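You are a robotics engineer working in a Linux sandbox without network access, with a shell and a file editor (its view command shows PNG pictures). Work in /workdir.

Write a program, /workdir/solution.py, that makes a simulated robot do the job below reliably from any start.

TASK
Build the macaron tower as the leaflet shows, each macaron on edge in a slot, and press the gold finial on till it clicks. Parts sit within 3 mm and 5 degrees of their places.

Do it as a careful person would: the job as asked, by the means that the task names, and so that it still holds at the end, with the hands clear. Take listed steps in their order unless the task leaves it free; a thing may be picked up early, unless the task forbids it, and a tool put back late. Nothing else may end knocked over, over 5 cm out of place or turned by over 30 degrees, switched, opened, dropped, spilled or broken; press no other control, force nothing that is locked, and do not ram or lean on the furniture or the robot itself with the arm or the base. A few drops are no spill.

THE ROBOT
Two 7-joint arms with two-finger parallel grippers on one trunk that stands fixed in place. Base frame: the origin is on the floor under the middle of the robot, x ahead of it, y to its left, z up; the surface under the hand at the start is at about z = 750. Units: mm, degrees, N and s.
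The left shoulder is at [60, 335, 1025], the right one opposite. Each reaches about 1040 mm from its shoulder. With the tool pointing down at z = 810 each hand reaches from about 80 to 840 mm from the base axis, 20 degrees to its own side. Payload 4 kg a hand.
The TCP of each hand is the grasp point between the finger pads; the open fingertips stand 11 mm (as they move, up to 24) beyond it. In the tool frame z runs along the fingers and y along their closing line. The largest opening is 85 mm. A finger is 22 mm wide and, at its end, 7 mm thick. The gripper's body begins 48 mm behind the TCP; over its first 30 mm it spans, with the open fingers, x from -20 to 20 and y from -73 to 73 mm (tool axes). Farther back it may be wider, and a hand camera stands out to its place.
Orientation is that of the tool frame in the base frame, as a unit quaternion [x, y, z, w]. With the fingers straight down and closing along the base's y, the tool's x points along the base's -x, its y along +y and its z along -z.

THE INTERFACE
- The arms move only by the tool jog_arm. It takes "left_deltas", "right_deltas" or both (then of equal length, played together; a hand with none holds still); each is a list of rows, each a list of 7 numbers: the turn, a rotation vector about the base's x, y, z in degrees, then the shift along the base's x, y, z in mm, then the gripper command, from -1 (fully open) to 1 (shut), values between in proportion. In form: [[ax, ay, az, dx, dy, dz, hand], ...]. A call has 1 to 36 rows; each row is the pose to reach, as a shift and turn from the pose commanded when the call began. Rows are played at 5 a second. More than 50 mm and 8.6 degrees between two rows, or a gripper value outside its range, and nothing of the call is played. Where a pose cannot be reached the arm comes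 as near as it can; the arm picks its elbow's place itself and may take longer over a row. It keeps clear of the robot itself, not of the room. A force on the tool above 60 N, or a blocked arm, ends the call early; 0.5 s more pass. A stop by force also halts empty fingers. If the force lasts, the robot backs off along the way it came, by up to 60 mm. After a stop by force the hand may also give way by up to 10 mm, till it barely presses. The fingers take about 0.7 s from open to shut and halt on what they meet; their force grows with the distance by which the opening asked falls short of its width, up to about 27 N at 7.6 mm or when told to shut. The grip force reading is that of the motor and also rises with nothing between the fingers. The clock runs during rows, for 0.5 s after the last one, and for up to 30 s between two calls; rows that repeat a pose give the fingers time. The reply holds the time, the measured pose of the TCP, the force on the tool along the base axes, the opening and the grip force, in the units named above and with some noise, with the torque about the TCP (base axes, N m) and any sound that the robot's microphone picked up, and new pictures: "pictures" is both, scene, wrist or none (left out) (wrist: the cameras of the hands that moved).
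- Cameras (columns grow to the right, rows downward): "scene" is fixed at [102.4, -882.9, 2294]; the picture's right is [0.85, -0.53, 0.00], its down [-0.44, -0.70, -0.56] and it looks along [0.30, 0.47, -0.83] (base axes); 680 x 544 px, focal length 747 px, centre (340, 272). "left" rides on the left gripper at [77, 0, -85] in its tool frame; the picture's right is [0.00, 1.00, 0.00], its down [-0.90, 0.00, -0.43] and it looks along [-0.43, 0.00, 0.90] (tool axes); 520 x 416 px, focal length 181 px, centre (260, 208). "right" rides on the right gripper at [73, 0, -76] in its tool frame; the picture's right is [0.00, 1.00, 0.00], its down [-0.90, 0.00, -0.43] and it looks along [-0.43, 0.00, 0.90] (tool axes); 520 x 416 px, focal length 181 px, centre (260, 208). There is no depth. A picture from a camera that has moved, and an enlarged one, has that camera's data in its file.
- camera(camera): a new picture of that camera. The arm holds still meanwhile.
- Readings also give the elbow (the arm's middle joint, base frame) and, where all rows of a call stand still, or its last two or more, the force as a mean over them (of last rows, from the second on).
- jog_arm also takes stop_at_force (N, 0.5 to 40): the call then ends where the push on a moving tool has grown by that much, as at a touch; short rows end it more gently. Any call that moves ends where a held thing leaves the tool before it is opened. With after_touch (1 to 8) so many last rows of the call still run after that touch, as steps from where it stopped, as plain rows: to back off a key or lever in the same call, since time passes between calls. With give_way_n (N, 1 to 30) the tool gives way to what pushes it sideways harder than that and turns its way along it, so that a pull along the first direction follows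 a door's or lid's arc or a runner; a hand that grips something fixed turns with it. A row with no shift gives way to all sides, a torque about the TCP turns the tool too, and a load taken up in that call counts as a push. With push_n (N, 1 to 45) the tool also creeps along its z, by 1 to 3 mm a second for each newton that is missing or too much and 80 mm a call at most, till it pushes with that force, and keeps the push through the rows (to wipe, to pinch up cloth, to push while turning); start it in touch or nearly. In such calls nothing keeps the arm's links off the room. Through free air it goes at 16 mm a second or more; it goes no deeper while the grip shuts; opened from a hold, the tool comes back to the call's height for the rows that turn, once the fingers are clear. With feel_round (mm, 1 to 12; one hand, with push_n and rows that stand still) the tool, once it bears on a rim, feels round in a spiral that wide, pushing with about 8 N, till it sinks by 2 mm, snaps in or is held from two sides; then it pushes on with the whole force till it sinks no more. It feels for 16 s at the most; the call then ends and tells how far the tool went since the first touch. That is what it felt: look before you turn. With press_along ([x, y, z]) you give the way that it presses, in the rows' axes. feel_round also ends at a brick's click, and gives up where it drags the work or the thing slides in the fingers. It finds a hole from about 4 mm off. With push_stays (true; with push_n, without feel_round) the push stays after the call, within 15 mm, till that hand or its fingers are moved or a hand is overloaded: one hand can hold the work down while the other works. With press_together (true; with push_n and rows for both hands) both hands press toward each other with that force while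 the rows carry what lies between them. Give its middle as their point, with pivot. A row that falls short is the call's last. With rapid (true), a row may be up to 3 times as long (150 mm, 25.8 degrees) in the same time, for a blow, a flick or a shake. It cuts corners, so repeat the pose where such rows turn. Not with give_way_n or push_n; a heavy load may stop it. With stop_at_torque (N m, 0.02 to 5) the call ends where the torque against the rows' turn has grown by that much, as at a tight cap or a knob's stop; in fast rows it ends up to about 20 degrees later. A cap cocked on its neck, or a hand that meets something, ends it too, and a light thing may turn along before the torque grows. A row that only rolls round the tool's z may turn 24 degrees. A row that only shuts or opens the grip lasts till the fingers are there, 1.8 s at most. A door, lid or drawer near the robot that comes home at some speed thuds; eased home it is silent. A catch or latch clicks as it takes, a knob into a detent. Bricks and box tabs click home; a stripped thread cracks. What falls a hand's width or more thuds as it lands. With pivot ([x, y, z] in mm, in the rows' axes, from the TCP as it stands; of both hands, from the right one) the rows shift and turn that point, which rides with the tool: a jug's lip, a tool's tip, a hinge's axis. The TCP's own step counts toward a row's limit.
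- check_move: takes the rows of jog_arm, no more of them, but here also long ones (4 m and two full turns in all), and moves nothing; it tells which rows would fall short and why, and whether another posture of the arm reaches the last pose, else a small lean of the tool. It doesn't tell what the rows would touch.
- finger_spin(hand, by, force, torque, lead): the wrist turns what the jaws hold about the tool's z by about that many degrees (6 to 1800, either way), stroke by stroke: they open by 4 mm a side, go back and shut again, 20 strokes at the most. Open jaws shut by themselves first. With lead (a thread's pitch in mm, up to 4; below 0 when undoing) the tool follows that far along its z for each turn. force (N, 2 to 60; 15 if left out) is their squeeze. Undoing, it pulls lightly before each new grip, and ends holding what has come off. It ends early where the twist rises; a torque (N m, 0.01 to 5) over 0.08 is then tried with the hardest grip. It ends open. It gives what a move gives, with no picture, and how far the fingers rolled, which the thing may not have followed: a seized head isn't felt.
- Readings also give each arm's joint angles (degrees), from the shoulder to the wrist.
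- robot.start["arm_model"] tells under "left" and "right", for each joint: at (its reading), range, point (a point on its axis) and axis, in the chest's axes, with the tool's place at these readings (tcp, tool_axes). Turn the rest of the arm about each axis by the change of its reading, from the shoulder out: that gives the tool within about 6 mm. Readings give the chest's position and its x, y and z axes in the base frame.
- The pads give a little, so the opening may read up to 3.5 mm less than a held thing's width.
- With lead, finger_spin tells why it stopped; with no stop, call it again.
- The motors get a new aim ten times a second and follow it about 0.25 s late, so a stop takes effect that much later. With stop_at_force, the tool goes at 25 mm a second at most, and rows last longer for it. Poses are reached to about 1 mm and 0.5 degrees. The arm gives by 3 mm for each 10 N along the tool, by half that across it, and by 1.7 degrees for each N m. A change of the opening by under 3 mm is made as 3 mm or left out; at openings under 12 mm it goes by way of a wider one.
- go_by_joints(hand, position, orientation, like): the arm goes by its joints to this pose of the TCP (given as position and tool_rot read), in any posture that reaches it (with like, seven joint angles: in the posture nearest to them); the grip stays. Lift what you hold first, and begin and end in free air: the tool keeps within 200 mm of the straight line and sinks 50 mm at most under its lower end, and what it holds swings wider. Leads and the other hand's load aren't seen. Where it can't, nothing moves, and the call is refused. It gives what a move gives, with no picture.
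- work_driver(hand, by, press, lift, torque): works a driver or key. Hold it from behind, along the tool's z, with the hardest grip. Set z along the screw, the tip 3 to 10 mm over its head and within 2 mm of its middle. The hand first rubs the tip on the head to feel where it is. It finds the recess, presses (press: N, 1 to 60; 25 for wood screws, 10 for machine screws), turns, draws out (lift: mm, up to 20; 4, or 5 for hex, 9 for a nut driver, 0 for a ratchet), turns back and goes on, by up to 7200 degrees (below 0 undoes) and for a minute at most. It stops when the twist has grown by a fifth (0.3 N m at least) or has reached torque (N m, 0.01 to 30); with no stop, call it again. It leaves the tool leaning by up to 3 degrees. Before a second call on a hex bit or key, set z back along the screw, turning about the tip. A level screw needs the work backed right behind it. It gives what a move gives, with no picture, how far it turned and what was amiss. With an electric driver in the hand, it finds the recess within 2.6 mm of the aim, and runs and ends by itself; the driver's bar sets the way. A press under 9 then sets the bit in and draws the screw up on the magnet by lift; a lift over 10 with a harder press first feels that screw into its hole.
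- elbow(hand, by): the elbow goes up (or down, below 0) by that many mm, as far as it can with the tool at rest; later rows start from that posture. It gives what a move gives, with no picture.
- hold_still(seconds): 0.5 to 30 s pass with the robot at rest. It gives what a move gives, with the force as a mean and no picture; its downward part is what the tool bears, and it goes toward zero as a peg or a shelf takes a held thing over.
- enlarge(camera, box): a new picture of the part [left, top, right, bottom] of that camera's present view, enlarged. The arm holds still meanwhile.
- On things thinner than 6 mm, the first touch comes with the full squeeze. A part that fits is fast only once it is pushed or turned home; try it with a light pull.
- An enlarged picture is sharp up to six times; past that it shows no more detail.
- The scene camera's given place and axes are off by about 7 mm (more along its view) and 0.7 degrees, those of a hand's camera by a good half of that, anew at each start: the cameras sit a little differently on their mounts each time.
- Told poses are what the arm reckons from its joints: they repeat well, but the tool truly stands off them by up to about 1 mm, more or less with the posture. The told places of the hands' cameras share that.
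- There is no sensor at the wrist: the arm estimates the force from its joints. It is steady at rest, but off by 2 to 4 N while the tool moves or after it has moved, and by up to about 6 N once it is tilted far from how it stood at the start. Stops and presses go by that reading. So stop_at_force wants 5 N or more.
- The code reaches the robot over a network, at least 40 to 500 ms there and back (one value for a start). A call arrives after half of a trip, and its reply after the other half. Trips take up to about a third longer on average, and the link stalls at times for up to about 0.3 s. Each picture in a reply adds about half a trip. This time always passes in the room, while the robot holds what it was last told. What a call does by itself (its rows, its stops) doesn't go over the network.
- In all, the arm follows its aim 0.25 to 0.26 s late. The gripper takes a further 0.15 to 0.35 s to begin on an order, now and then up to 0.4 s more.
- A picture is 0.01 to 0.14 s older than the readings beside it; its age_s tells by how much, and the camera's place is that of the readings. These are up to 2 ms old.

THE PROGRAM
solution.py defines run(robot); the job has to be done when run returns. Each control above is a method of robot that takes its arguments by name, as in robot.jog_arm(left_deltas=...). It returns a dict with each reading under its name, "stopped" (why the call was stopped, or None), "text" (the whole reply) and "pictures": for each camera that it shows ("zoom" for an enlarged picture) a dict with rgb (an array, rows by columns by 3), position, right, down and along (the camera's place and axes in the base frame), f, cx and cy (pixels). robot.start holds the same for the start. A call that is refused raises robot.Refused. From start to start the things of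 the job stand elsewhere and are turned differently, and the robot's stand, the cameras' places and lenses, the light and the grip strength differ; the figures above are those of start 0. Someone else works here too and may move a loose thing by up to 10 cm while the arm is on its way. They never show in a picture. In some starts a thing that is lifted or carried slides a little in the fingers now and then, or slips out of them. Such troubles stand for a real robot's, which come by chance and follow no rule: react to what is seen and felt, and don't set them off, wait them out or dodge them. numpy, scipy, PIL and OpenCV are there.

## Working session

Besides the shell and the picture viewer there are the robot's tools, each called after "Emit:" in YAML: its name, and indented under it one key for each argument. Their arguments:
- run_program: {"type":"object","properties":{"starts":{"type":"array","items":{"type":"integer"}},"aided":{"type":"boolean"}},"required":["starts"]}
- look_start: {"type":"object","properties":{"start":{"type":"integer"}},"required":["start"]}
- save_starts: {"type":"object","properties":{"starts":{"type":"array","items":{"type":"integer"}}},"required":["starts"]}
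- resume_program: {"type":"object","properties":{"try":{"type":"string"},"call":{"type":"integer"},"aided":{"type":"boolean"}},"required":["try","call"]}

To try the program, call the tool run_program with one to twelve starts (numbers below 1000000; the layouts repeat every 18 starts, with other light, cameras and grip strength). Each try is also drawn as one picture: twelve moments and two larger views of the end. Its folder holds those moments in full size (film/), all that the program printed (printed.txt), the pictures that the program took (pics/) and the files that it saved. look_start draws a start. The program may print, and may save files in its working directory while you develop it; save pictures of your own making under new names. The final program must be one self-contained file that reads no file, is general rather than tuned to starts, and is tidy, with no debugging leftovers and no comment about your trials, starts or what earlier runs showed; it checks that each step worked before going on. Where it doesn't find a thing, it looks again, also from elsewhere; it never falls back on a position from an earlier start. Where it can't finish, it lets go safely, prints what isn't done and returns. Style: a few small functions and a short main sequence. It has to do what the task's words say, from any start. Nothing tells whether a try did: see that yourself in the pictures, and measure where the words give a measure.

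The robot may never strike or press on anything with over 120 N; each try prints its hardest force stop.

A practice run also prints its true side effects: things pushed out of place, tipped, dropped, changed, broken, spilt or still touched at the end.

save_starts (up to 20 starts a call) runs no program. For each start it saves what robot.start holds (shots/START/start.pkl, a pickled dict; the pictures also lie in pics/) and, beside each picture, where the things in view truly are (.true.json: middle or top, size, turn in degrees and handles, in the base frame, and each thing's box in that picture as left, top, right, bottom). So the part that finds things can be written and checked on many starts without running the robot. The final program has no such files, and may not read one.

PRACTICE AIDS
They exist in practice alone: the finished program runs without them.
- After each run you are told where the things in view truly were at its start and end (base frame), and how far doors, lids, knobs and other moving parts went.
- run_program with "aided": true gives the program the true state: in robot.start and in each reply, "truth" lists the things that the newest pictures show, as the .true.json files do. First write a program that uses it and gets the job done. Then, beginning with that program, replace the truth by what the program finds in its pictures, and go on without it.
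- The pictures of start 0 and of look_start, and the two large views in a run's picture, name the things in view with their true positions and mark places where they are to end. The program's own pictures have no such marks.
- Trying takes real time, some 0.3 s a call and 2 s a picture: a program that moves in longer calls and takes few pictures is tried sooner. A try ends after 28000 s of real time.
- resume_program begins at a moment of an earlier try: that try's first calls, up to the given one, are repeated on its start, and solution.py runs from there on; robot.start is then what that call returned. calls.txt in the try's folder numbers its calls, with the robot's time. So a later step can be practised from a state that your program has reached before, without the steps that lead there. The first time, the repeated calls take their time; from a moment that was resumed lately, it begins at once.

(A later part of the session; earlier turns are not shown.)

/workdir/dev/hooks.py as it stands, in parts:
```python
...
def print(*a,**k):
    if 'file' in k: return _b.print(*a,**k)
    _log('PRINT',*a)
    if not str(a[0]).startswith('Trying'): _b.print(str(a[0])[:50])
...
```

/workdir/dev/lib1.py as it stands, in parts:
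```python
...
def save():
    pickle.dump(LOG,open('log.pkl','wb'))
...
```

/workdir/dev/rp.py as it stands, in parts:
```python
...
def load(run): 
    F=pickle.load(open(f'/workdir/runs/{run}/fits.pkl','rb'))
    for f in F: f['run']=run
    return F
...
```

```bash
cd /workdir && cat src/d_arm.py src/e_plan.py
```

```text
# ---------------------------------------------------------------- the arms

IDLE, GENTLE = .4, 1.1  # grip forces: the most that empty fingers read, and enough to hold a macaron
PARKED = 370, 370, TABLE + 330  # where the left hand waits; the right one opposite


def pointing(position, heading, lean=0):
    """A tool pose that points down, then leans toward its camera, which lies toward the heading."""
    return shift(np.asarray(position, float)) @ turn(Z, heading) @ turn(Y, -np.asarray(lean)) @ turn(X, 180)


def seen_end_on(kind, ways, angle=25):
    """Whether, at these tool poses in its frame, the camera looks too nearly along a gold part to tell its tilt."""
    return (kind.colour == "gold") & (abs(ways[..., 2, :3] @ unit(np.array([-77, 0, 100]))) > np.cos(np.radians(angle)))


class Arm:
    def __init__(self, robot, side):
        self.robot, self.side = robot, side
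        self.mirror = np.array([1, 1 if side == "left" else -1, 1])
        self.model, self.chest = robot.start["arm_model"][side], np.array(robot.start["chest position"])
        root, shoulder, _, elbow, _, wrist, _ = np.array(self.model["point"])
        self.shoulder = np.r_[root[:2], shoulder[2]] + self.chest
        self.links = np.linalg.norm([elbow - shoulder, wrist - elbow, self.model["tcp"] - wrist], axis=1)
        self.eye, self.grey = np.eye(4), None  # the camera's error on its mount, and the table's colour in it
        self.held = None  # a part, with its pose in the tool frame
        self.in_doubt = False  # the held finial has swung round its ball too far to be measured
        self.balked = []  # grasp poses that the hand could not get to
        self.opening, self.clicked = 85, False
        self.read(robot.start)

    def read(self, reply):
        axes = Rotation.from_quat(reply[f"{self.side}_tool_rot"]).as_matrix()
        self.pose = frame(axes, reply[f"{self.side}_position"])
        self.gap, self.squeeze = reply[f"{self.side}_finger_gap"], reply[f"{self.side}_grip_force"]
        self.swivel = reply[f"{self.side}_joint angles"][2]  # zero with the elbow straight up
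        self.stopped = reply.get("stopped") or ""
        self.clicked |= any(sound in str(reply.get("heard")) for sound in ("click", "snap"))

    def is_at(self, pose):
        return np.linalg.norm(offset(self.pose, pose)) < 3

    def wrist(self, poses):
        return poses[..., :3, 3] - self.links[2] * poses[..., :3, 2]

    def joints(self, poses):
        """The joint angles for these tool poses with the elbow straight up, away from the wall."""
        upper, fore, _ = self.links
        _, closing, tool = np.moveaxis(poses[..., :3, :3] * self.mirror[:, None] * self.mirror, -1, 0)
        span = (self.wrist(poses) - self.shoulder) * self.mirror
        reach, ahead = np.linalg.norm(span, axis=-1, keepdims=True), unit(span)
        cosine = np.clip((upper ** 2 + reach ** 2 - fore ** 2) / (2 * upper * reach), -.9999, .9999)
        hinge = unit(np.cross(Z, ahead))
        arm = cosine * ahead + np.sqrt(1 - cosine ** 2) * np.cross(ahead, hinge)
        forearm = unit(span - upper * arm)
        knuckle = unit(np.cross(forearm, tool))
        return np.stack([twist(hinge, Y, Z), twist(Z, arm, hinge), 0 * reach[..., 0], twist(arm, forearm, hinge),
                         twist(hinge, knuckle, forearm), twist(forearm, tool, knuckle),
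                         twist(knuckle, -closing, tool)], -1)

    def pose_at(self, joints):
        pose = frame(np.transpose(self.model["tool_axes"]), self.model["tcp"])
        for point, axis, by in list(zip(self.model["point"], self.model["axis"], joints - self.model["at"]))[::-1]:
            pose = shift(point) @ turn(axis, by) @ shift(-np.array(point)) @ pose
        return shift(self.chest) @ pose

    def strain(self, poses):
        """How near these poses bring the arm to its limits: under 1 at ease, infinite beyond them."""
        used = abs(self.joints(poses) - [0, 45, 0, 80, 0, 64, 0]) / [70, 55, 1, 56, 140, 46, 160]
        wrist, tcp = self.wrist(poses) * self.mirror, poses[..., :3, 3] * self.mirror
        inboard = wrist[..., 1] < (450 if self.side == "left" else 620)
        to_other_hand = np.linalg.norm((np.stack([wrist, tcp]) * [1, -1, 1] - PARKED)[..., :2], axis=-1).min(0)
        allowed = (used.max(-1) < 1) & inboard & (to_other_hand > 190)
        return np.where(allowed, np.sum(used ** 6, -1) + .1 * np.sum(used ** 2, -1), np.inf)

    def within_reach(self, pose):
        """The pose, drawn toward the shoulder if the arm would be stretched."""
        span = self.wrist(pose) - self.shoulder
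        excess = np.hypot(*span[:2]) - np.sqrt(max((sum(self.links[:2]) - 28) ** 2 - span[2] ** 2, 0))
        return shift(-max(excess, 0) * unit(span * [1, 1, 0])) @ pose

    def jog(self, pose, step=30, **options):
        """Goes straight to the pose; tells whether a touch that was asked for ended the move."""
        way = offset(self.pose, pose)
        count = int(min(34, 1 + max(np.linalg.norm(way[:3]) / step, np.linalg.norm(way[3:]) / 6)))
        return self.play([share * way for share in [*np.arange(1, count + 1) / count, 1]], **options)

    def play(self, nudges, **options):
        rows = np.array([[*by[3:], *by[:3], 1 - 2 * self.opening / 85] for by in nudges])
        return self.order(self.robot.jog_arm, **{f"{self.side}_deltas": rows.tolist()}, **options)

    def order(self, control, **arguments):
        """Calls a control and watches over the held part; tells whether a touch that was asked for ended the call."""
        self.read(control(**arguments))
        slipped = "left the tool" in self.stopped
        if self.held and (slipped or self.squeeze < IDLE):
            self.squeeze = self.mean_squeeze()
            self.check_grip()
        if self.stopped and (self.held if slipped else "stop_at_force" not in arguments):
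            raise Trouble(self.stopped)
        return bool(self.stopped)

    def raise_elbow(self):
        if abs(self.swivel) > 12:
            self.order(self.robot.elbow, hand=self.side, by=100)

    def carry(self, pose):
        """Goes straight to the pose, in stages: in one long turn the elbow would swing out to the wall."""
        start, way = self.pose, offset(self.pose, pose)
        stages = 1 + int(np.linalg.norm(way[3:]) / 30)
        for stage in range(1, stages + 1):
            self.jog(nudged(start, way * stage / stages))
            self.raise_elbow()

    def rise(self, height):
        if self.pose[2, 3] < height - 3:
            self.jog(self.within_reach(raised(self.pose, height)))

    def swing(self, pose, splits=2):
        """Goes to the pose by the joints; where that is refused, in shorter stages."""
        joints = self.joints(pose)
        try:
            self.order(self.robot.go_by_joints, hand=self.side, position=pose[:3, 3].tolist(), like=joints.tolist(),
                       orientation=Rotation.from_matrix(pose[:3, :3]).as_quat().tolist())
        except self.robot.Refused:
            if splits:
                self.swing(self.pose_at((self.joints(self.pose) + joints) / 2), splits - 1)
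                self.swing(pose, splits - 1)
            else:
                self.jog(pose)

    def travel(self, pose, height):
        """Goes to the pose from above, crossing the table no lower than this height."""
        self.rise(height)
        self.swing(self.within_reach(raised(pose, height)))
        if not self.is_at(pose):
            self.jog(pose)

    def stay(self, rows, **options):
        self.play(np.zeros((rows, 6)), **options)

    def fingers(self, opening):
        self.opening = opening
        self.stay(2)

    def mean_squeeze(self):
        return np.mean([self.robot.hold_still(seconds=.5)[f"{self.side}_grip_force"] for _ in range(4)])

    def grip(self, kind, width):
        """Shuts on a part; tells whether it is between the fingers. The jaws would crush a macaron that is over
        a millimetre wider than asked, so they come at it again and again until they only just hold it."""
        if kind not in MACARONS:
            self.fingers(width - 9)
            return self.squeeze > 5 and abs(self.gap - width) < 4.5
        opening = width - .7
        for _ in range(16):
            self.fingers(opening + 3.5)
            self.fingers(opening)
            too_tight = self.stopped or self.squeeze > 6
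            if not too_tight and self.mean_squeeze() > GENTLE:
                return True
            opening += .4 if too_tight else -.2
        return False

    def check_grip(self):
        """Makes sure that the held part is still there and measures how it sits; tells whether much as before."""
        kind, before, share = self.held.kind, self.held.pose, 0
        pose, measurable = self.pose @ before, not seen_end_on(kind, inverse(before))
        if measurable:
            self.look()
            view = self.look_at(Part(kind, pose), masked=False)
            found, share = fit([view], kind, pose, BY_THE_PEG if kind.slots else IN_HAND, self.pose)
            slide = offset(pose @ shift(kind.grip * Z), found @ shift(kind.grip * Z))
            better = share > max(agreement([view], kind, pose) + .05, .4)
            if better and (kind is not COLUMN or np.linalg.norm(slide) > 3):
                self.held.pose = inverse(self.pose) @ found
        if self.squeeze < IDLE and (share < .5 or kind not in MACARONS):
            self.held = None
            raise Trouble(f"the {kind.name} slipped out of the fingers")
        self.in_doubt = kind is FINIAL and measurable and share < .5
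        return np.linalg.norm(offset(before, self.held.pose)[3:]) < 10

    def view(self, picture, masked=True):
        hidden = [apply(self.pose, box(*sides)) for sides in hand_boxes(self.gap, self.gap)[:6]]
        hidden.append(apply(self.pose, box((-40, 24), (-45, 45), (-75, -45))))
        if self.held and masked:
            hidden += [apply(self.pose, body) for body in self.held.bodies()]
        return View(picture, self.eye, self.grey, hidden)

    def look(self):
        self.picture = self.robot.camera(camera=self.side)["pictures"][self.side]
        return self.view(self.picture)

    def look_at(self, part, masked=True):
        """An enlarged view of the place of a part; look() comes first."""
        wide, size = self.view(self.picture), np.array(self.picture["rgb"].shape[1::-1])
        pixels, margin = wide.project(np.vstack(part.bodies())), 20 * wide.focal / wide.depth(part.pose[:3, 3])
        low, high = np.clip([pixels.min(0) - margin, pixels.max(0) + margin], 0, size)
        half = size / 2 * np.clip(max((high - low) / size), 1 / 6, .98)
        middle = np.clip((low + high) / 2, half, size - half)
        corners = [int(round(value)) for value in (*middle - half, *middle + half)]
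        return self.view(self.robot.enlarge(camera=self.side, box=corners)["pictures"]["zoom"], masked)


# ---------------------------------------------------------------- planning

SLACK = 14  # how much wider than a part the fingers open
DEEPEST = 10  # how far at most they reach past its grip point
INLAND = 450, -430, TABLE  # what falls nearer to the robot than this, or farther right, may roll off the table


class Relief:
    """The height of everything on the table, to the millimetre. The base comes first among the parts.
    The wall is taken to stand just left of them all, and the leaflet to lean away from just behind them."""
    CORNER = np.array([100, -900])

    def __init__(self, parts, racks, rack_slots):
        self.heights = np.full((1200, 1800), TABLE, np.float32)
        bodies = [body for part in parts for body in part.bodies()]
        behind, self.wall = self.cells(np.array([bodies[0][:, 0].max(), max(np.vstack(bodies)[:, 1].max() + 20, 515)]))
        for slot in rack_slots + [part.pose @ slot for part in parts for slot in slot_frames(part.kind)]:
            bodies += [apply(slot, box(*sides, 7)) for sides in SLOT_WALLS]
        layers = [(top, body[body[:, 2] > top - 2.1]) for body in bodies + racks
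                  for top in np.arange(body[:, 2].max(), body[:, 2].min() - .1, -2)]
        for top, points in sorted(layers, key=lambda layer: layer[0]):
            cv2.fillConvexPoly(self.heights, cv2.convexHull(self.cells(points)[:, ::-1].copy()), top)
        self.heights = cv2.dilate(self.heights, cv2.getStructuringElement(cv2.MORPH_ELLIPSE, (5, 5)))
        rows = np.arange(len(self.heights), dtype=np.float32)[:, None]
        foot = np.maximum(maximum_filter(np.max(rows * (self.heights > TABLE), 0), 200), behind) + 20
        self.heights = np.maximum(self.heights, TABLE + 1.7 * (rows - foot))
        self.heights[:, self.wall:] = 2000

    def cells(self, points):
        return np.int32(np.clip(np.rint(points[..., :2] - self.CORNER), 0, np.array(self.heights.shape) - 1))

    def widen(self, margin):
        self.heights[:, :self.wall] = cv2.dilate(self.heights[:, :self.wall], np.ones((2 * margin + 1,) * 2))

    def headroom(self, poses, width, load=()):
        """How far the hand, opening from this width, could sink from each pose before it or its load touches."""
        boxes = zip(hand_boxes(width + 10, width + SLACK), [4, 4, 8, 8, 16, 16, 22, 18, 36])
        hand = np.vstack([*(box(*sides, spacing) for sides, spacing in boxes), *load])
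        points = hand @ np.swapaxes(poses[..., :3, :3], -1, -2) + poses[..., None, :3, 3]
        return np.min(points[..., 2] - self.heights[tuple(np.moveaxis(self.cells(points), -1, 0))], -1)

    def free_spots(self, radius):
        """A few clear spots, the one first that is nearest to where both hands work with ease."""
        spots = box((400, 700), (-420, 420), (TABLE, TABLE), 10)
        room = cv2.distanceTransform(np.uint8(self.heights < TABLE + 1), cv2.DIST_L2, 3)[tuple(self.cells(spots).T)]
        costs = np.linalg.norm(spots[:, :2] - [450, 0], axis=1) + 20 * np.maximum(radius - room, 0)
        for _ in range(4):
            spot = spots[costs.argmin()]
            costs[np.linalg.norm(spots - spot, axis=1) < 100] = np.inf
            yield spot


@dataclass
class Plan:
    cost: float
    arm: Arm = None
    part: Part = None
    grasp: np.ndarray = None  # the tool in the part's frame
    width: float = 0
    seat: np.ndarray = None  # where on the top plate the part goes, unless to the table first


def grasps(part, cramped):
    """Ways to take a part, the better sort first: tool poses in its frame (fingertips at its axis), and the width.
    A cramped gold part may also be taken by its foot, and with one finger higher than the other."""
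    kind, spins = part.kind, turn(Z, np.arange(0, 360, 5))
    all_round = (spins[::2, None] @ turn(Y, np.arange(0, 360, 5))).reshape(-1, 4, 4)
    across, by_the_foot = (all_round, kind.grip, kind.width), (all_round, 11, COLUMN.width)
    endwise = np.r_[spins @ turn(X, 90), spins @ turn(X, -90)], 0 if kind in MACARONS else kind.length / 2, kind.length
    sorts = [endwise, across] if kind in MACARONS else [across] if kind.slots else [across, endwise]
    for turns, middle, width in sorts + [by_the_foot] * cramped:
        rise = (part.pose @ turns)[:, 2]
        slope = .6 if kind.slots or cramped else min(abs(rise[:, 1]).min() + .06, .6)  # of the closing line, at most
        usable = (abs(rise[:, 1]) < slope) & (rise[:, 2] < -.45)
        yield shift(middle * Z) @ turns[usable] @ shift(-finger_tip(width) * Z), width


def effort(arm, tools):
    """The strain of working at these poses and of backing away from them, plus a dislike for leaning."""
    lean = np.degrees(np.arccos(np.clip(-tools[..., 2, 2], -1, 1)))
    steepest = np.where(tools[..., 2, 3] > TABLE + 90, 42, 65)  # a hand that leans far judges the tower's pegs badly
    strain = arm.strain(tools) + .3 * arm.strain(shift(60 * Z) @ tools)
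    return strain + np.where(lean < steepest, (lean / 65) ** 2, np.inf)


def depth_left(relief, tools, width):
    """How much farther along its axis the open hand could go."""
    return (relief.headroom(tools, width) - 1.5) / np.maximum(-tools[..., 2, 2], .5)


def close_to(pose, poses):
    """Which of the poses lie within 20 mm and about 30 degrees of this one."""
    apart = inverse(pose) @ poses
    return (np.linalg.norm(apart[:, :3, 3], axis=1) < 20) & (np.trace(apart[:, :3, :3], axis1=1, axis2=2) > 2.7)


def plan_move(arm, part, goals, relief, concession):
    """The best grasp with which this arm can take the part and put it into one of the goal poses.
    The concession is how much shallower than usual the grip on a gold part may be."""
    concession *= part.kind.colour == "gold"
    least = -2 if part.kind in MACARONS else 5.5 - concession
    for rank, (ways, width) in enumerate(grasps(part, cramped=concession > 0)):
        for tool in arm.balked:
            ways = ways[~close_to(tool, part.pose @ ways)]
        costs = effort(arm, part.pose @ ways) + 6 * rank + 2 * seen_end_on(part.kind, ways, 31)
        ways, costs = ways[np.isfinite(costs)], costs[np.isfinite(costs)]
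        depths = np.minimum(depth_left(relief, part.pose @ ways, width), DEEPEST)
        ways, costs, depths = ways[depths > least], costs[depths > least], depths[depths > least]
        costs = costs[:, None] + effort(arm, goals @ ways[:, None]) + .15 * (DEEPEST - depths[:, None])
        order = np.argsort(costs, axis=None)[:min(np.isfinite(costs).sum(), 3000)]
        for first in range(0, len(order), 250):
            way, goal = np.unravel_index(order[first:first + 250], costs.shape)
            releases = shift(part.kind.drop * Z) @ goals[goal] @ ways[way]
            depth = np.minimum(depths[way], depth_left(relief, releases, width))
            total = np.where(depth > least, costs[way, goal] + .15 * (depths[way] - depth), np.inf)
            best = total.argmin()
            if np.isfinite(total[best]):
                return Plan(total[best], arm, part, ways[way[best]] @ shift(depth[best] * Z), width)
    return Plan(np.inf)


def passable(arm, stops, relief):
    """Whether the arm can carry its part straight from stop to stop, well above everything."""
    load = [*arm.held.bodies(), box((-60, 60), (-60, 60), (-360, -200), 30)]  # the wrist counts too
    legs = zip(stops, stops[1:])
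    way = np.array([nudged(a, share * offset(a, b)) for a, b in legs for share in np.linspace(0, 1, 30)])
    return np.isfinite(arm.strain(way)).all() and relief.headroom(way, arm.gap, load).min() > 20


def plan_carry(arm, pose, relief, ceiling):
    """Stops by which the arm carries its part toward the pose straight and low, where a slip does least harm.
    Near the table's edge it moves inward before it rises."""
    relief.widen(20)
    inward = np.maximum(np.minimum(INLAND, pose[:3, 3]) - arm.pose[:3, 3], 0)
    retreats = shift(np.outer([1, .7, .4], inward)) @ arm.pose
    first = next((stop for stop in retreats if passable(arm, [arm.pose, stop], relief)), arm.pose)
    for height in np.arange(TABLE + 110, ceiling, 15):
        start, end = raised(first, height), raised(pose, height)
        halfway = arm.pose_at((arm.joints(start) + arm.joints(end)) / 2)  # the wrist may have to turn the long way
        for stops in [start, end], [start, frame(halfway[:3, :3], (start + end)[:3, 3] / 2), end]:
            if passable(arm, stops, relief):
                return [first, *stops, pose]
    return [first]


def plan_delivery(arm, goals, relief):
    """The index of the goal pose that this arm best gives the part it holds, or None."""
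    tools = goals @ inverse(arm.held.pose)
    costs = effort(arm, tools)
    shortfall = np.maximum(-relief.headroom(tools, arm.gap), 0)
    costs = np.where(shortfall < arm.held.kind.drop + 2, costs + .5 * shortfall, np.inf)
    return costs.argmin() if np.isfinite(costs.min()) else None
```

```bash
cd /workdir && cat src/f_job.py
```

```text
# ---------------------------------------------------------------- finding the parts

# x, y toward the arm's own side, heading
LOOKOUTS = [(540, 100, -90), (540, 370, -90), (600, -20, 0), (640, 330, 0), (430, 200, -140)]
# heading, tilt, lean, the base's place in the tool frame
CALIBRATION = [(-100, 15, 12, (45, 0, 160)), (100, 15, 12, (45, 0, 160)), (0, 30, 0, (20, 0, 160)),
               (0, 5, 0, (45, 90, 190)), (0, 5, 0, (45, -90, 190)), (0, 5, 0, (35, 0, 95))]


class Job:
    """What is known of the table."""

    def __init__(self, robot):
        self.arms = [Arm(robot, "left"), Arm(robot, "right")]
        self.refusal = robot.Refused
        self.tower, self.loose, self.racks = [], [], []
        self.taken = []  # the parts as they stood when they were picked up
        self.resets, self.finished = 0, False

    def top_plate(self):
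        return [part for part in self.tower if part.kind.slots][-1]

    def skew(self):
        """How far the top plate is turned out of line with the base."""
        return twist(self.tower[0].pose[:3, 0], self.top_plate().pose[:3, 0], Z)

    def part_in(self, seat):
        """The part of the tower that sits in this seat of the top plate, or None."""
        place = (self.top_plate().pose @ seat)[:3, 3]
        return next((part for part in self.tower if np.linalg.norm(part.pose[:3, 3] - place) < 9), None)

    def to_do(self):
        """The kinds of the parts that the tower still lacks, in the leaflet's order."""
        kinds = list(LEAFLET)
        for part in self.tower:
            kinds.remove(part.kind)
        return kinds

    def relief(self, without=None):
        racked = [part.pose for part in self.loose + self.taken if part.kind in MACARONS
                  and abs(part.pose[2, 2]) < .1 and abs(part.pose[2, 3] - TABLE - RACK - SEAT) < 3]
        slots = [shift(pose[:3, 3] - (SEAT - 2) * Z) @ turn(Z, twist(Y, pose[:3, 2], Z)) for pose in racked]
        return Relief(self.tower + [part for part in self.loose if part is not without], self.racks, slots)

    def safe_height(self):
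        return max([TABLE + 70] + [part.bodies()[-1][:, 2].max() for part in self.tower]) + 115

    def missing(self, kind):
        return self.to_do().count(kind) > sum(part.kind is kind for part in self.loose)

    def park(self, arm):
        pose = pointing(arm.mirror * PARKED, 0)
        if np.linalg.norm(offset(arm.pose, pose)) > 10:
            arm.travel(pose, self.safe_height())

    def go(self, arm, pose):
        self.park(next(other for other in self.arms if other is not arm))
        pose = arm.within_reach(pose)
        arm.raise_elbow()
        for stop in plan_carry(arm, pose, self.relief(), self.safe_height()) if arm.held else []:
            if not arm.is_at(stop):
                arm.carry(stop)
        if not arm.is_at(pose):
            arm.travel(pose, self.safe_height())


def find_plate(arm, wide, kind, height, leeway=1, heading=0, aslant=False):
    guess = Part(kind, shift(likeliest_ring(wide, kind, height)) @ turn(Z, heading))
    part, share = locate([arm.look_at(guess)], spun(guess), (10, 10, leeway, .1, .1, 15), aslant)
    return part if share > .55 else None


def floor_under(job, kind, view, point):
    """How high above the table a part stands that shows at this point: on the tower, in a rack, or not at all."""
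    for plate in [part for part in job.tower if part.kind.slots][::-1]:
        if np.linalg.norm(view.behind(point, plate.pose[2, 3] + 15)[:2] - plate.pose[:2, 3]) < plate.kind.ring - 5:
            return plate.pose[2, 3] - TABLE
    inside = [cv2.pointPolygonTest(np.float32(rack[:, :2]), tuple(point[:2]), True) for rack in job.racks]
    return RACK if max(inside, default=-np.inf) > (-15 if kind in MACARONS else 3) else 0


def guesses_at(job, view, colour, point, aslant):
    """The ways in which a part may be resting that shows as a blob of this colour; with aslant, also upside down."""
    guesses = []
    for kind in {kind for kind in job.to_do() if kind.colour == colour}:
        for tilt, height in kind.stances[:3 if aslant else 2]:
            height += floor_under(job, kind, view, point)
            for heading in range(0, 180 if kind in MACARONS else 360, 45) if tilt % 180 else [0]:
                guesses.append(Part(kind, resting(kind, (tilt, height), view.behind(point, TABLE + height), heading)))
    return guesses


def identify(views, guesses, aslant):
    part, share = locate(views, guesses, AT_REST, aslant)
    return part if share > .5 and stands_out(views[0], part) else None


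def take_stock(job, arm, aslant):
    """Adds what the arm's camera shows to the loose parts."""
    def known():
        return np.array([part.grip_point() for part in job.tower + job.loose])
    wide = arm.look()
    job.racks += find_racks(wide)
    for kind in (LARGE, SMALL):
        part = job.missing(kind) and find_plate(arm, wide, kind, TABLE + kind.stances[0][1] - kind.grip, aslant=aslant)
        if part:
            job.loose.append(part)
    for colour in ("purple", "teal", "white", "gold"):
        for point in blobs(wide, colour)[:10]:
            pixels_apart = np.linalg.norm(wide.project(known()) - wide.project(point), axis=1)
            apart = pixels_apart * wide.depth(known()) / wide.focal
            if apart.min() > 20 and any(job.missing(kind) for kind in LEAFLET if kind.colour == colour):
                guesses = guesses_at(job, wide, colour, point, aslant)
                part = identify([arm.look_at(guesses[0])], guesses, aslant)
                if part and job.missing(part.kind) and np.linalg.norm(known() - part.grip_point(), axis=1).min() > 22:
                    job.loose.append(part)


def survey(job):
    """Finds the loose parts afresh. While some are missing, it searches from more lookouts and for tumbled ones."""
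    job.loose, job.racks = [], []
    for lookouts, aslant in (LOOKOUTS[:2], False), (LOOKOUTS, True):
        for arm in job.arms:
            for x, y, heading in lookouts:
                if not aslant or any(job.missing(kind) for kind in LEAFLET):
                    job.go(arm, pointing(arm.mirror * [x, y, TABLE + 320], heading * arm.mirror[1]))
                    take_stock(job, arm, aslant)


def look_closer(job, part):
    """Corrects the pose of a loose part by two views, from as near as the hand can safely come."""
    point, relief, views = part.grip_point(), job.relief(), []
    arm = job.arms[int(point[1] < 0)]
    lean = np.clip((np.linalg.norm((point - arm.shoulder)[:2]) - 600) / 6, 0, 40)
    for aside in np.copysign(90, point[1] - job.tower[0].pose[1, 3]) * np.array([0, 1, -1, -2]):
        pose = arm.within_reach(pointing([max(point[0] - 45, 300), point[1] + aside, point[2] + 100], 0, lean))
        too_low = max(30 - relief.headroom(pose, arm.gap), 0)
        if too_low < 200 and len(views) < 2:
            job.go(arm, shift(too_low * Z) @ pose)
            arm.look()
            views.append(arm.look_at(part))
    while views:
        found = identify(views, guesses_at(job, views[0], part.kind.colour, point, aslant=True), aslant=True)
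        if found:
            part.kind, part.pose = found.kind, found.pose
            return
        views.pop()


def find_base(job, arm):
    """Takes the table's colour as grey, then finds the base."""
    for x, y, heading in LOOKOUTS:
        job.go(arm, pointing(arm.mirror * [x, y - 60, TABLE + 320], heading * arm.mirror[1]))
        arm.grey = np.ones(3, np.float32)
        wide = arm.look()
        pixels = wide.project(box((400, 850), (-400, 400), (TABLE, TABLE), 10))
        columns, rows = np.int32(pixels[wide.sample("clear", pixels) > .5]).T
        arm.grey = np.median(wide.rgb[rows, columns], 0)
        base = find_plate(arm, arm.view(arm.picture), BASE, TABLE + BASE.stances[0][1] - BASE.grip, 20)
        if base:
            return base
    raise Trouble("the base is not to be seen")


def calibrate(job, arm):
    """Works out how the camera sits on the hand by looking at the base from several sides.
    Gives the base, with its x at the slot that faces the robot."""
    base, sights = find_base(job, arm), []
    middle = resting(BASE, BASE.stances[0], base.pose[:3, 3], 0)[:3, 3]
    bearing = twist(X, (middle - arm.shoulder) * [1, 1, 0], Z)
    for heading, tilt, lean, seen_at in CALIBRATION:
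        attitude = turn(Z, bearing) @ turn(Y, -tilt) @ pointing([0, 0, 0], heading * arm.mirror[1], lean)
        job.go(arm, shift(middle) @ attitude @ shift(-np.array(seen_at)))
        found = find_plate(arm, arm.look(), BASE, middle[2], 20)
        if not found or np.linalg.norm(found.pose[:2, 3] - base.pose[:2, 3]) > 30:
            raise Trouble("the base is no longer where it was")
        view = arm.look_at(found)
        matched = match(view, BASE, found.pose, 2)
        on_ring = [column[matched[0][:, 2] == 0] for column in matched]
        sights.append((view, view.pose, shift(middle) @ turn(Z, twist(X, found.pose[:3, 0], Z)), on_ring))

    def errors(by):
        for view, mount, _, _ in sights:
            view.pose = mount @ nudged(np.eye(4), by[:6])
        return np.concatenate([misses(view, shift(by[6:]) @ pose, matched) for view, _, pose, matched in sights])
    by = np.zeros(9)
    for tolerance in (10, 3, 1):
        by = solve(errors, by, (20, 20, 20, 3, 3, 3, 30, 30, .01), tolerance)
    if np.mean(abs(errors(by)) < 1.5) < .8:
        raise Trouble("the views of the base don't agree")
    arm.eye = arm.eye @ nudged(np.eye(4), by[:6])
    arm.look()
    guess = Part(BASE, shift(middle + by[6:]))
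    base, _ = best_fit([arm.look_at(guess)], spun(guess), (1, 1, .1, .1, .1, 15))
    return Part(BASE, min(base.pose @ look_alikes(BASE), key=lambda pose: pose[0, 0]))


def seats_for(job, kind):
    """Where parts of this kind belong, in the top plate's frame. The tiers' first slots line up with the base's."""
    top = job.top_plate()
    if kind in MACARONS:
        return slot_frames(top.kind) @ shift(SEAT * Z) @ turn(X, 90)
    if kind.slots:
        return [shift(STOREY * Z) @ turn(Z, -job.skew())]
    return [shift(HUB * Z)]


def free_seats(job, kind):
    return [seat for seat in seats_for(job, kind) if not job.part_in(seat)]


def check_seat(job, arm, kind, seat):
    """Adds a part to the tower if the arm's last picture shows it well set in this seat; tells whether it does."""
    goal = job.top_plate().pose @ seat
    found, share = best_fit([arm.look_at(Part(kind, goal))], spun(Part(kind, goal)), JUST_SET)
    tolerance = 13 if kind.colour == "gold" else 5  # gloss blurs an outline
    upright = dot(found.pose[:3, 2], goal[:3, 2]) > np.cos(np.radians(tolerance))
    clear = share > (.75 if kind.slots else .48)  # the ring of the plate below looks much like a tier's
    well_set = clear and upright and np.linalg.norm(found.grip_point() - apply(goal, kind.grip * Z)) < 5
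    if well_set:
        job.tower.append(Part(kind, goal @ turn(Z, twist(goal[:3, 0], found.pose[:3, 0], Z) if kind.slots else 0)))
    return well_set


def review_tower(job):
    """Looks whether the next part has come to sit in its seat after all, and whether a macaron has left one."""
    middle = job.top_plate().pose[:3, 3]
    arm = job.arms[int(middle[1] < 0)]
    job.go(arm, pointing(middle + 220 * Z, -90 * arm.mirror[1]))
    arm.look()
    for kind in job.to_do()[:1]:
        for seat in free_seats(job, kind):
            check_seat(job, arm, kind, seat)
    check_tower(job, arm)
    for seat in seats_for(job, PURPLE):
        part = job.part_in(seat)
        if part:
            job.tower.remove(part)
            check_seat(job, arm, part.kind, seat)


def check_tower(job, arm):
    """Measures the top plate anew and lets the rest of the tower follow it; tells whether it was where expected."""
    top, wide = job.top_plate(), arm.look()
    laden = replace(top.kind, slots=[part and part.kind for part in map(job.part_in, seats_for(job, PURPLE))])
    pose, share = fit([arm.look_at(top)], laden, top.pose, (3, 3, .3, .1, .1, 2))
    if share < .42:
        found = find_plate(arm, wide, laden, top.pose[2, 3], heading=twist(X, top.pose[:3, 0], Z))
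        if not found:
            raise Trouble("the tower is not where it was")
        pose = found.pose
    moved, slid = pose @ inverse(top.pose), shift((pose - top.pose)[:3, 3])
    for level, part in enumerate(job.tower):
        part.pose = (moved if share < .42 or level >= job.tower.index(top) else slid) @ part.pose
    return share >= .42


# ---------------------------------------------------------------- moving the parts

ASIDES = np.r_[[[0, 0, 0]], circle(2, 0, 4), circle(3.3, 0, 8)[1::2]]  # where to try when a part does not go in


def easiest(job, part, goals, relief, concession=0):
    return min((plan_move(arm, part, goals, relief, concession) for arm in job.arms), key=lambda plan: plan.cost)


def table_poses(kind, stance, spots):
    """For each spot and heading, the look-alike poses of a part at rest there."""
    headings = range(0, 360, 30) if stance[0] % 180 else [0]
    spins = look_alikes(kind)[::1 if kind.slots else 2]
    return np.array([resting(kind, stance, spot, heading) @ spins for spot in spots for heading in headings])


def stopovers(job, part):
    """Sets of poses in which to put a part down, the best first: in its handiest stance, or on the way to that."""
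    kind, relief = part.kind, job.relief(without=part)
    spots = list(relief.free_spots(70 + kind.ring / 2))
    for spot in spots:
        yield np.vstack(table_poses(kind, kind.stances[0], [spot]))
    if not kind.slots:
        handiest = np.vstack(table_poses(kind, kind.stances[0], spots))
        options, onward = table_poses(kind, kind.stances[1], spots), handiest[::1 + len(handiest) // 400]
        costs = np.array([easiest(job, Part(kind, poses[0]), onward, relief).cost for poses in options])
        yield np.vstack(options[costs <= costs.min() + 1.5])


def choose(job, kind, seats):
    """Shares the parts out among the seats and plans the easiest move; failing that, a move to a better spot."""
    relief, parts = job.relief(), [part for part in job.loose if part.kind is kind]
    in_the_way = [part for part in parts if np.linalg.norm((part.pose - job.tower[0].pose)[:2, 3]) < BASE.ring]
    parts = in_the_way or parts
    places = [job.top_plate().pose @ seat @ look_alikes(kind) for seat in seats]
    plans = [[easiest(job, part, goals, relief) for goals in places] for part in parts]
    costs = np.reshape([[min(plan.cost, 1e3) for plan in row] for row in plans], (len(parts), len(seats)))
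    for row, seat in sorted(zip(*linear_sum_assignment(costs)), key=lambda pair: costs[pair]):
        if np.isfinite(plans[row][seat].cost):
            return replace(plans[row][seat], seat=seats[seat])
    heights = relief.heights
    for margin_spent, concession in (0, 0), (0, 1), (0, 4), (3, 0), (3, 4), (3, 9):
        relief.heights = heights - margin_spent
        for part in parts:
            for goals in stopovers(job, part):
                plan = easiest(job, part, goals, relief, concession)
                if np.isfinite(plan.cost):
                    return plan
    raise Trouble(f"the {kind.name} is out of {'reach' if parts else 'sight'}")


def lower(arm, tool, force=8):
    """Feels its way down to a tool pose; gives how far above it the hand was stopped."""
    if not arm.jog(shift(17 * Z) @ tool, stop_at_force=9):
        arm.jog(tool, step=2, stop_at_force=force)
    return arm.pose[2, 3] - tool[2, 3]


def lift(job, arm, part):
    """Lifts a part that the fingers have shut on; one that lies under a tier is drawn out first."""
    points = np.vstack(part.bodies())
    nearest = np.linalg.norm(points[:, :2] - job.tower[0].pose[:2, 3], axis=1).min()
    if any(other.pose[2, 3] > points[:, 2].max() and nearest < other.kind.ring + 4 for other in job.tower):
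        outward = unit((part.grip_point() - job.tower[0].pose[:3, 3]) * [1, 1, 0])
        arm.jog(shift(10 * Z + (LARGE.ring + 10 - nearest) * outward) @ arm.pose, step=6)
    arm.jog(shift(45 * Z) @ arm.pose, step=12)


def pick(job, plan):
    """Takes a part, and tells whether it did: one that is turned otherwise than thought is left for a new plan."""
    arm, part, kind = plan.arm, plan.part, plan.part.kind
    job.go(arm, shift(20 * Z) @ part.pose @ plan.grasp @ shift((-110 if kind.slots else -55) * Z))
    arm.fingers(plan.width + SLACK)
    arm.look()
    found, share = locate([arm.look_at(part)], spun(part), aslant=True)
    if share < .5:
        raise Trouble(f"the {kind.name} is not where it was")
    surprise, part.pose = offset(part.pose, found.pose), found.pose
    if np.linalg.norm(surprise[3:]) > 15:
        return False
    arm.jog(shift(40 * Z) @ part.pose @ plan.grasp)
    if lower(arm, part.pose @ plan.grasp) > 2.5:
        arm.balked.append(part.pose @ plan.grasp)
        raise Trouble(f"the fingers did not get to the {kind.name}")
    if not arm.grip(kind, plan.width):
        arm.fingers(plan.width + SLACK)
        raise Trouble(f"the fingers missed the {kind.name}")
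    job.loose.remove(part)
    job.taken.append(part)
    arm.held = Part(kind, inverse(arm.pose) @ part.pose)
    lift(job, arm, part)
    arm.check_grip()
    return True


def let_go(arm):
    arm.held = None
    arm.fingers(arm.gap + SLACK - 2)
    arm.jog(shift(45 * Z) @ arm.pose, step=12)


def put_on_table(job, arm):
    """Sets the held part down at a free spot: in a stance that suits it, or else as it hangs in the fingers."""
    kind, relief = arm.held.kind, job.relief()
    for goals in stopovers(job, arm.held):
        index = plan_delivery(arm, goals, relief)
        if index is not None:
            goal = goals[index]
            break
    else:
        hanging = Part(kind, pointing(goals[0, :3, 3], 0) @ arm.held.pose)
        goal = shift((TABLE - np.vstack(hanging.bodies())[:, 2].min()) * Z) @ hanging.pose
    job.go(arm, shift(60 * Z) @ goal @ inverse(arm.held.pose))
    if not arm.check_grip():
        return put_on_table(job, arm)
    lower(arm, goal @ inverse(arm.held.pose))
    let_go(arm)
    job.loose.append(Part(kind, goal))


def tower_outlook(job, tool, kind):
    """A pose, turned like this one, from which the camera sees the top plate past a held part."""
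    pose = frame(tool[:3, :3], job.top_plate().pose[:3, 3]) @ shift([-125, 0, -180] if kind.slots else [-45, 0, -150])
    return raised(pose, tool[2, 3] + 50)


def press_home(job):
    """Presses the finial down with the shut fingertips until it clicks."""
    top = apply(job.top_plate().pose, (HUB + FINIAL.grip + FINIAL.width / 2) * Z)
    tools = [pointing(top, heading, lean) @ shift([min(lean, 9), 0, -finger_tip(0)])
             for heading in range(-90, 91, 15) for lean in (0, 10, 20, 30, 40)]
    arm, tool = min(((arm, tool) for arm in job.arms for tool in tools), key=lambda pair: effort(*pair))
    job.go(arm, shift(35 * Z) @ tool)
    arm.fingers(0)
    if abs(lower(arm, shift(-8 * Z) @ tool) - 9) > 6:
        raise Trouble("the finial is not where it was")
    for force in (18, 26, 34, 42):
        if not any(arm.clicked for arm in job.arms):
            arm.stay(8, push_n=force, press_along=[0, 0, -1])
    arm.jog(shift(45 * Z) @ arm.pose)
    if not any(arm.clicked for arm in job.arms):
        raise Trouble("the finial did not click")
    job.finished = True


def straighten(job, arm):
    """Turns the top tier back into line, with the macaron that is held in one of its slots as a handle."""
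    top, angle = job.top_plate(), np.clip(-job.skew(), -12, 12)
    play = np.degrees(np.copysign(PLAY, angle) / top.kind.slot_radius)
    too_far, in_line = top.pose @ turn(Z, [angle + play, angle]) @ inverse(top.pose)
    for tool in too_far @ arm.pose, in_line @ arm.pose:
        arm.jog(tool, step=1)
    for part in job.tower[job.tower.index(top):]:
        part.pose = in_line @ part.pose


def put_on_tower(job, arm, seat):
    """Sets the held part into a seat; tells whether the arm could do so the way it holds the part."""
    kind = arm.held.kind
    index = plan_delivery(arm, job.top_plate().pose @ seat @ look_alikes(kind), job.relief())
    if index is None:
        return False
    def tool():
        return job.top_plate().pose @ seat @ look_alikes(kind)[index] @ inverse(arm.held.pose)
    job.go(arm, tower_outlook(job, tool(), kind))
    if not (check_tower(job, arm) and arm.check_grip()):
        return put_on_tower(job, arm, seat)
    arm.jog(arm.within_reach(shift((50 if kind in MACARONS else 28) * Z) @ tool()))
    for aside in ASIDES:
        arm.jog(shift(28 * Z) @ tool())
        if not arm.check_grip():
            return put_on_tower(job, arm, seat)
        if arm.in_doubt:
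            return False
        spare = np.clip(1.5 - job.relief().headroom(tool(), arm.gap), 1, kind.drop + 2) if kind.drop else -.5
        went_in = lower(arm, shift(aside + spare * Z) @ tool(), 8 if kind in MACARONS else 14) < 3
        if went_in and (kind is not FINIAL or arm.check_grip()):  # its ball may turn and let it slide past the peg
            if kind in MACARONS and abs(job.skew()) > 2.5:
                straighten(job, arm)
            outlook = tower_outlook(job, arm.pose, PURPLE)
            let_go(arm)
            arm.jog(arm.within_reach(shift(30 * Z) @ outlook))
            arm.look()
            if not check_seat(job, arm, kind, seat) or kind in MACARONS and not check_tower(job, arm):
                raise Trouble(f"the {kind.name} is not in its place")
            return True
        arm.jog(shift(20 * Z) @ arm.pose)
    return False


def add_part(job, kind):
    """Fills a free seat with a part of this kind, if need be by way of the table and a new grip."""
    seats = free_seats(job, kind)
    for _ in range(5):
        plan = choose(job, kind, seats)
        if pick(job, plan):
            if plan.seat is not None and put_on_tower(job, plan.arm, plan.seat):
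                return
            put_on_table(job, plan.arm)
    raise Trouble(f"the {kind.name} does not go in")


def next_step(job):
    last = job.tower[-1].kind
    if abs(job.skew()) > 3.3 and job.resets < 4 and last not in [COLUMN, FINIAL, *job.to_do()]:
        job.loose.append(job.tower.pop())  # a tier that sits askew, or else its last macaron, is set once more
        job.resets += 1
    if job.to_do():
        add_part(job, job.to_do()[0])
    else:
        press_home(job)


def empty_hands(job):
    for arm in job.arms:
        if arm.held:
            put_on_table(job, arm)
        elif arm.squeeze > IDLE and arm.opening:
            let_go(arm)


def start_afresh(job):
    """Puts down what the hands hold and looks at everything again."""
    empty_hands(job)
    review_tower(job)
    survey(job)
    for part in job.loose:
        if part.kind in job.to_do()[:1] and not part.kind.slots:
            look_closer(job, part)


def persist(job, step, *arguments):
    """Does a step, and after a mishap does it over."""
    for attempt in range(7):
        try:
            if attempt and step is next_step:
                start_afresh(job)
            return step(job, *arguments)
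        except (Trouble, job.refusal) as trouble:
            print(f"Trying again: {trouble}.")
            reason = trouble
    raise Trouble(reason)


def run(robot):
    job = Job(robot)
    try:
        for arm in job.arms:
            job.tower = [persist(job, calibrate, arm)]
        persist(job, survey)
        while not job.finished:
            persist(job, next_step)
        print("The tower is built.")
    except Trouble as trouble:
        left = [f"set the {kind.name}" for kind in job.to_do()] + ["press the finial home"]
        print(f"Stopped: {trouble}. Not done: {', '.join(left)}.")
    try:
        persist(job, empty_hands)
        for arm in job.arms:
            persist(job, Job.park, arm)
    except Trouble as trouble:
        print(f"The hands are not clear: {trouble}.")
```

```bash
cd /workdir && cat > tmp/mont.py <<'E'
import sys,glob,json
from PIL import Image,ImageDraw
d=sys.argv[1]; lo,hi=int(sys.argv[2]),int(sys.argv[3]); kind=sys.argv[4] if len(sys.argv)>4 else ''
fs=[f for f in sorted(glob.glob(f'/workdir/runs/{d}/pics/*.png')) if lo<=int(f.split('/')[-1].split('_')[0])<=hi and kind in f.split('/')[-1]]
W,H=390,312; n=4
M=Image.new('RGB',(W*n,H*((len(fs)+n-1)//n)))
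for i,f in enumerate(fs):
    im=Image.open(f).convert('RGB'); im.thumbnail((W,H)); 
    j=json.load(open(f[:-4]+'.json'))
    p=j.get('position')
    ImageDraw.Draw(im).text((4,4),f.split('/')[-1]+' '+str([round(x) for x in p] if p else ''),fill=(255,255,0)); M.paste(im,(W*(i%n),H*(i//n)))
M.save('/workdir/tmp/mont.png'); print(len(fs),M.size)
E
python3 tmp/mont.py 073_start918 745 861 right
```

```text
12 (1560, 936)
```

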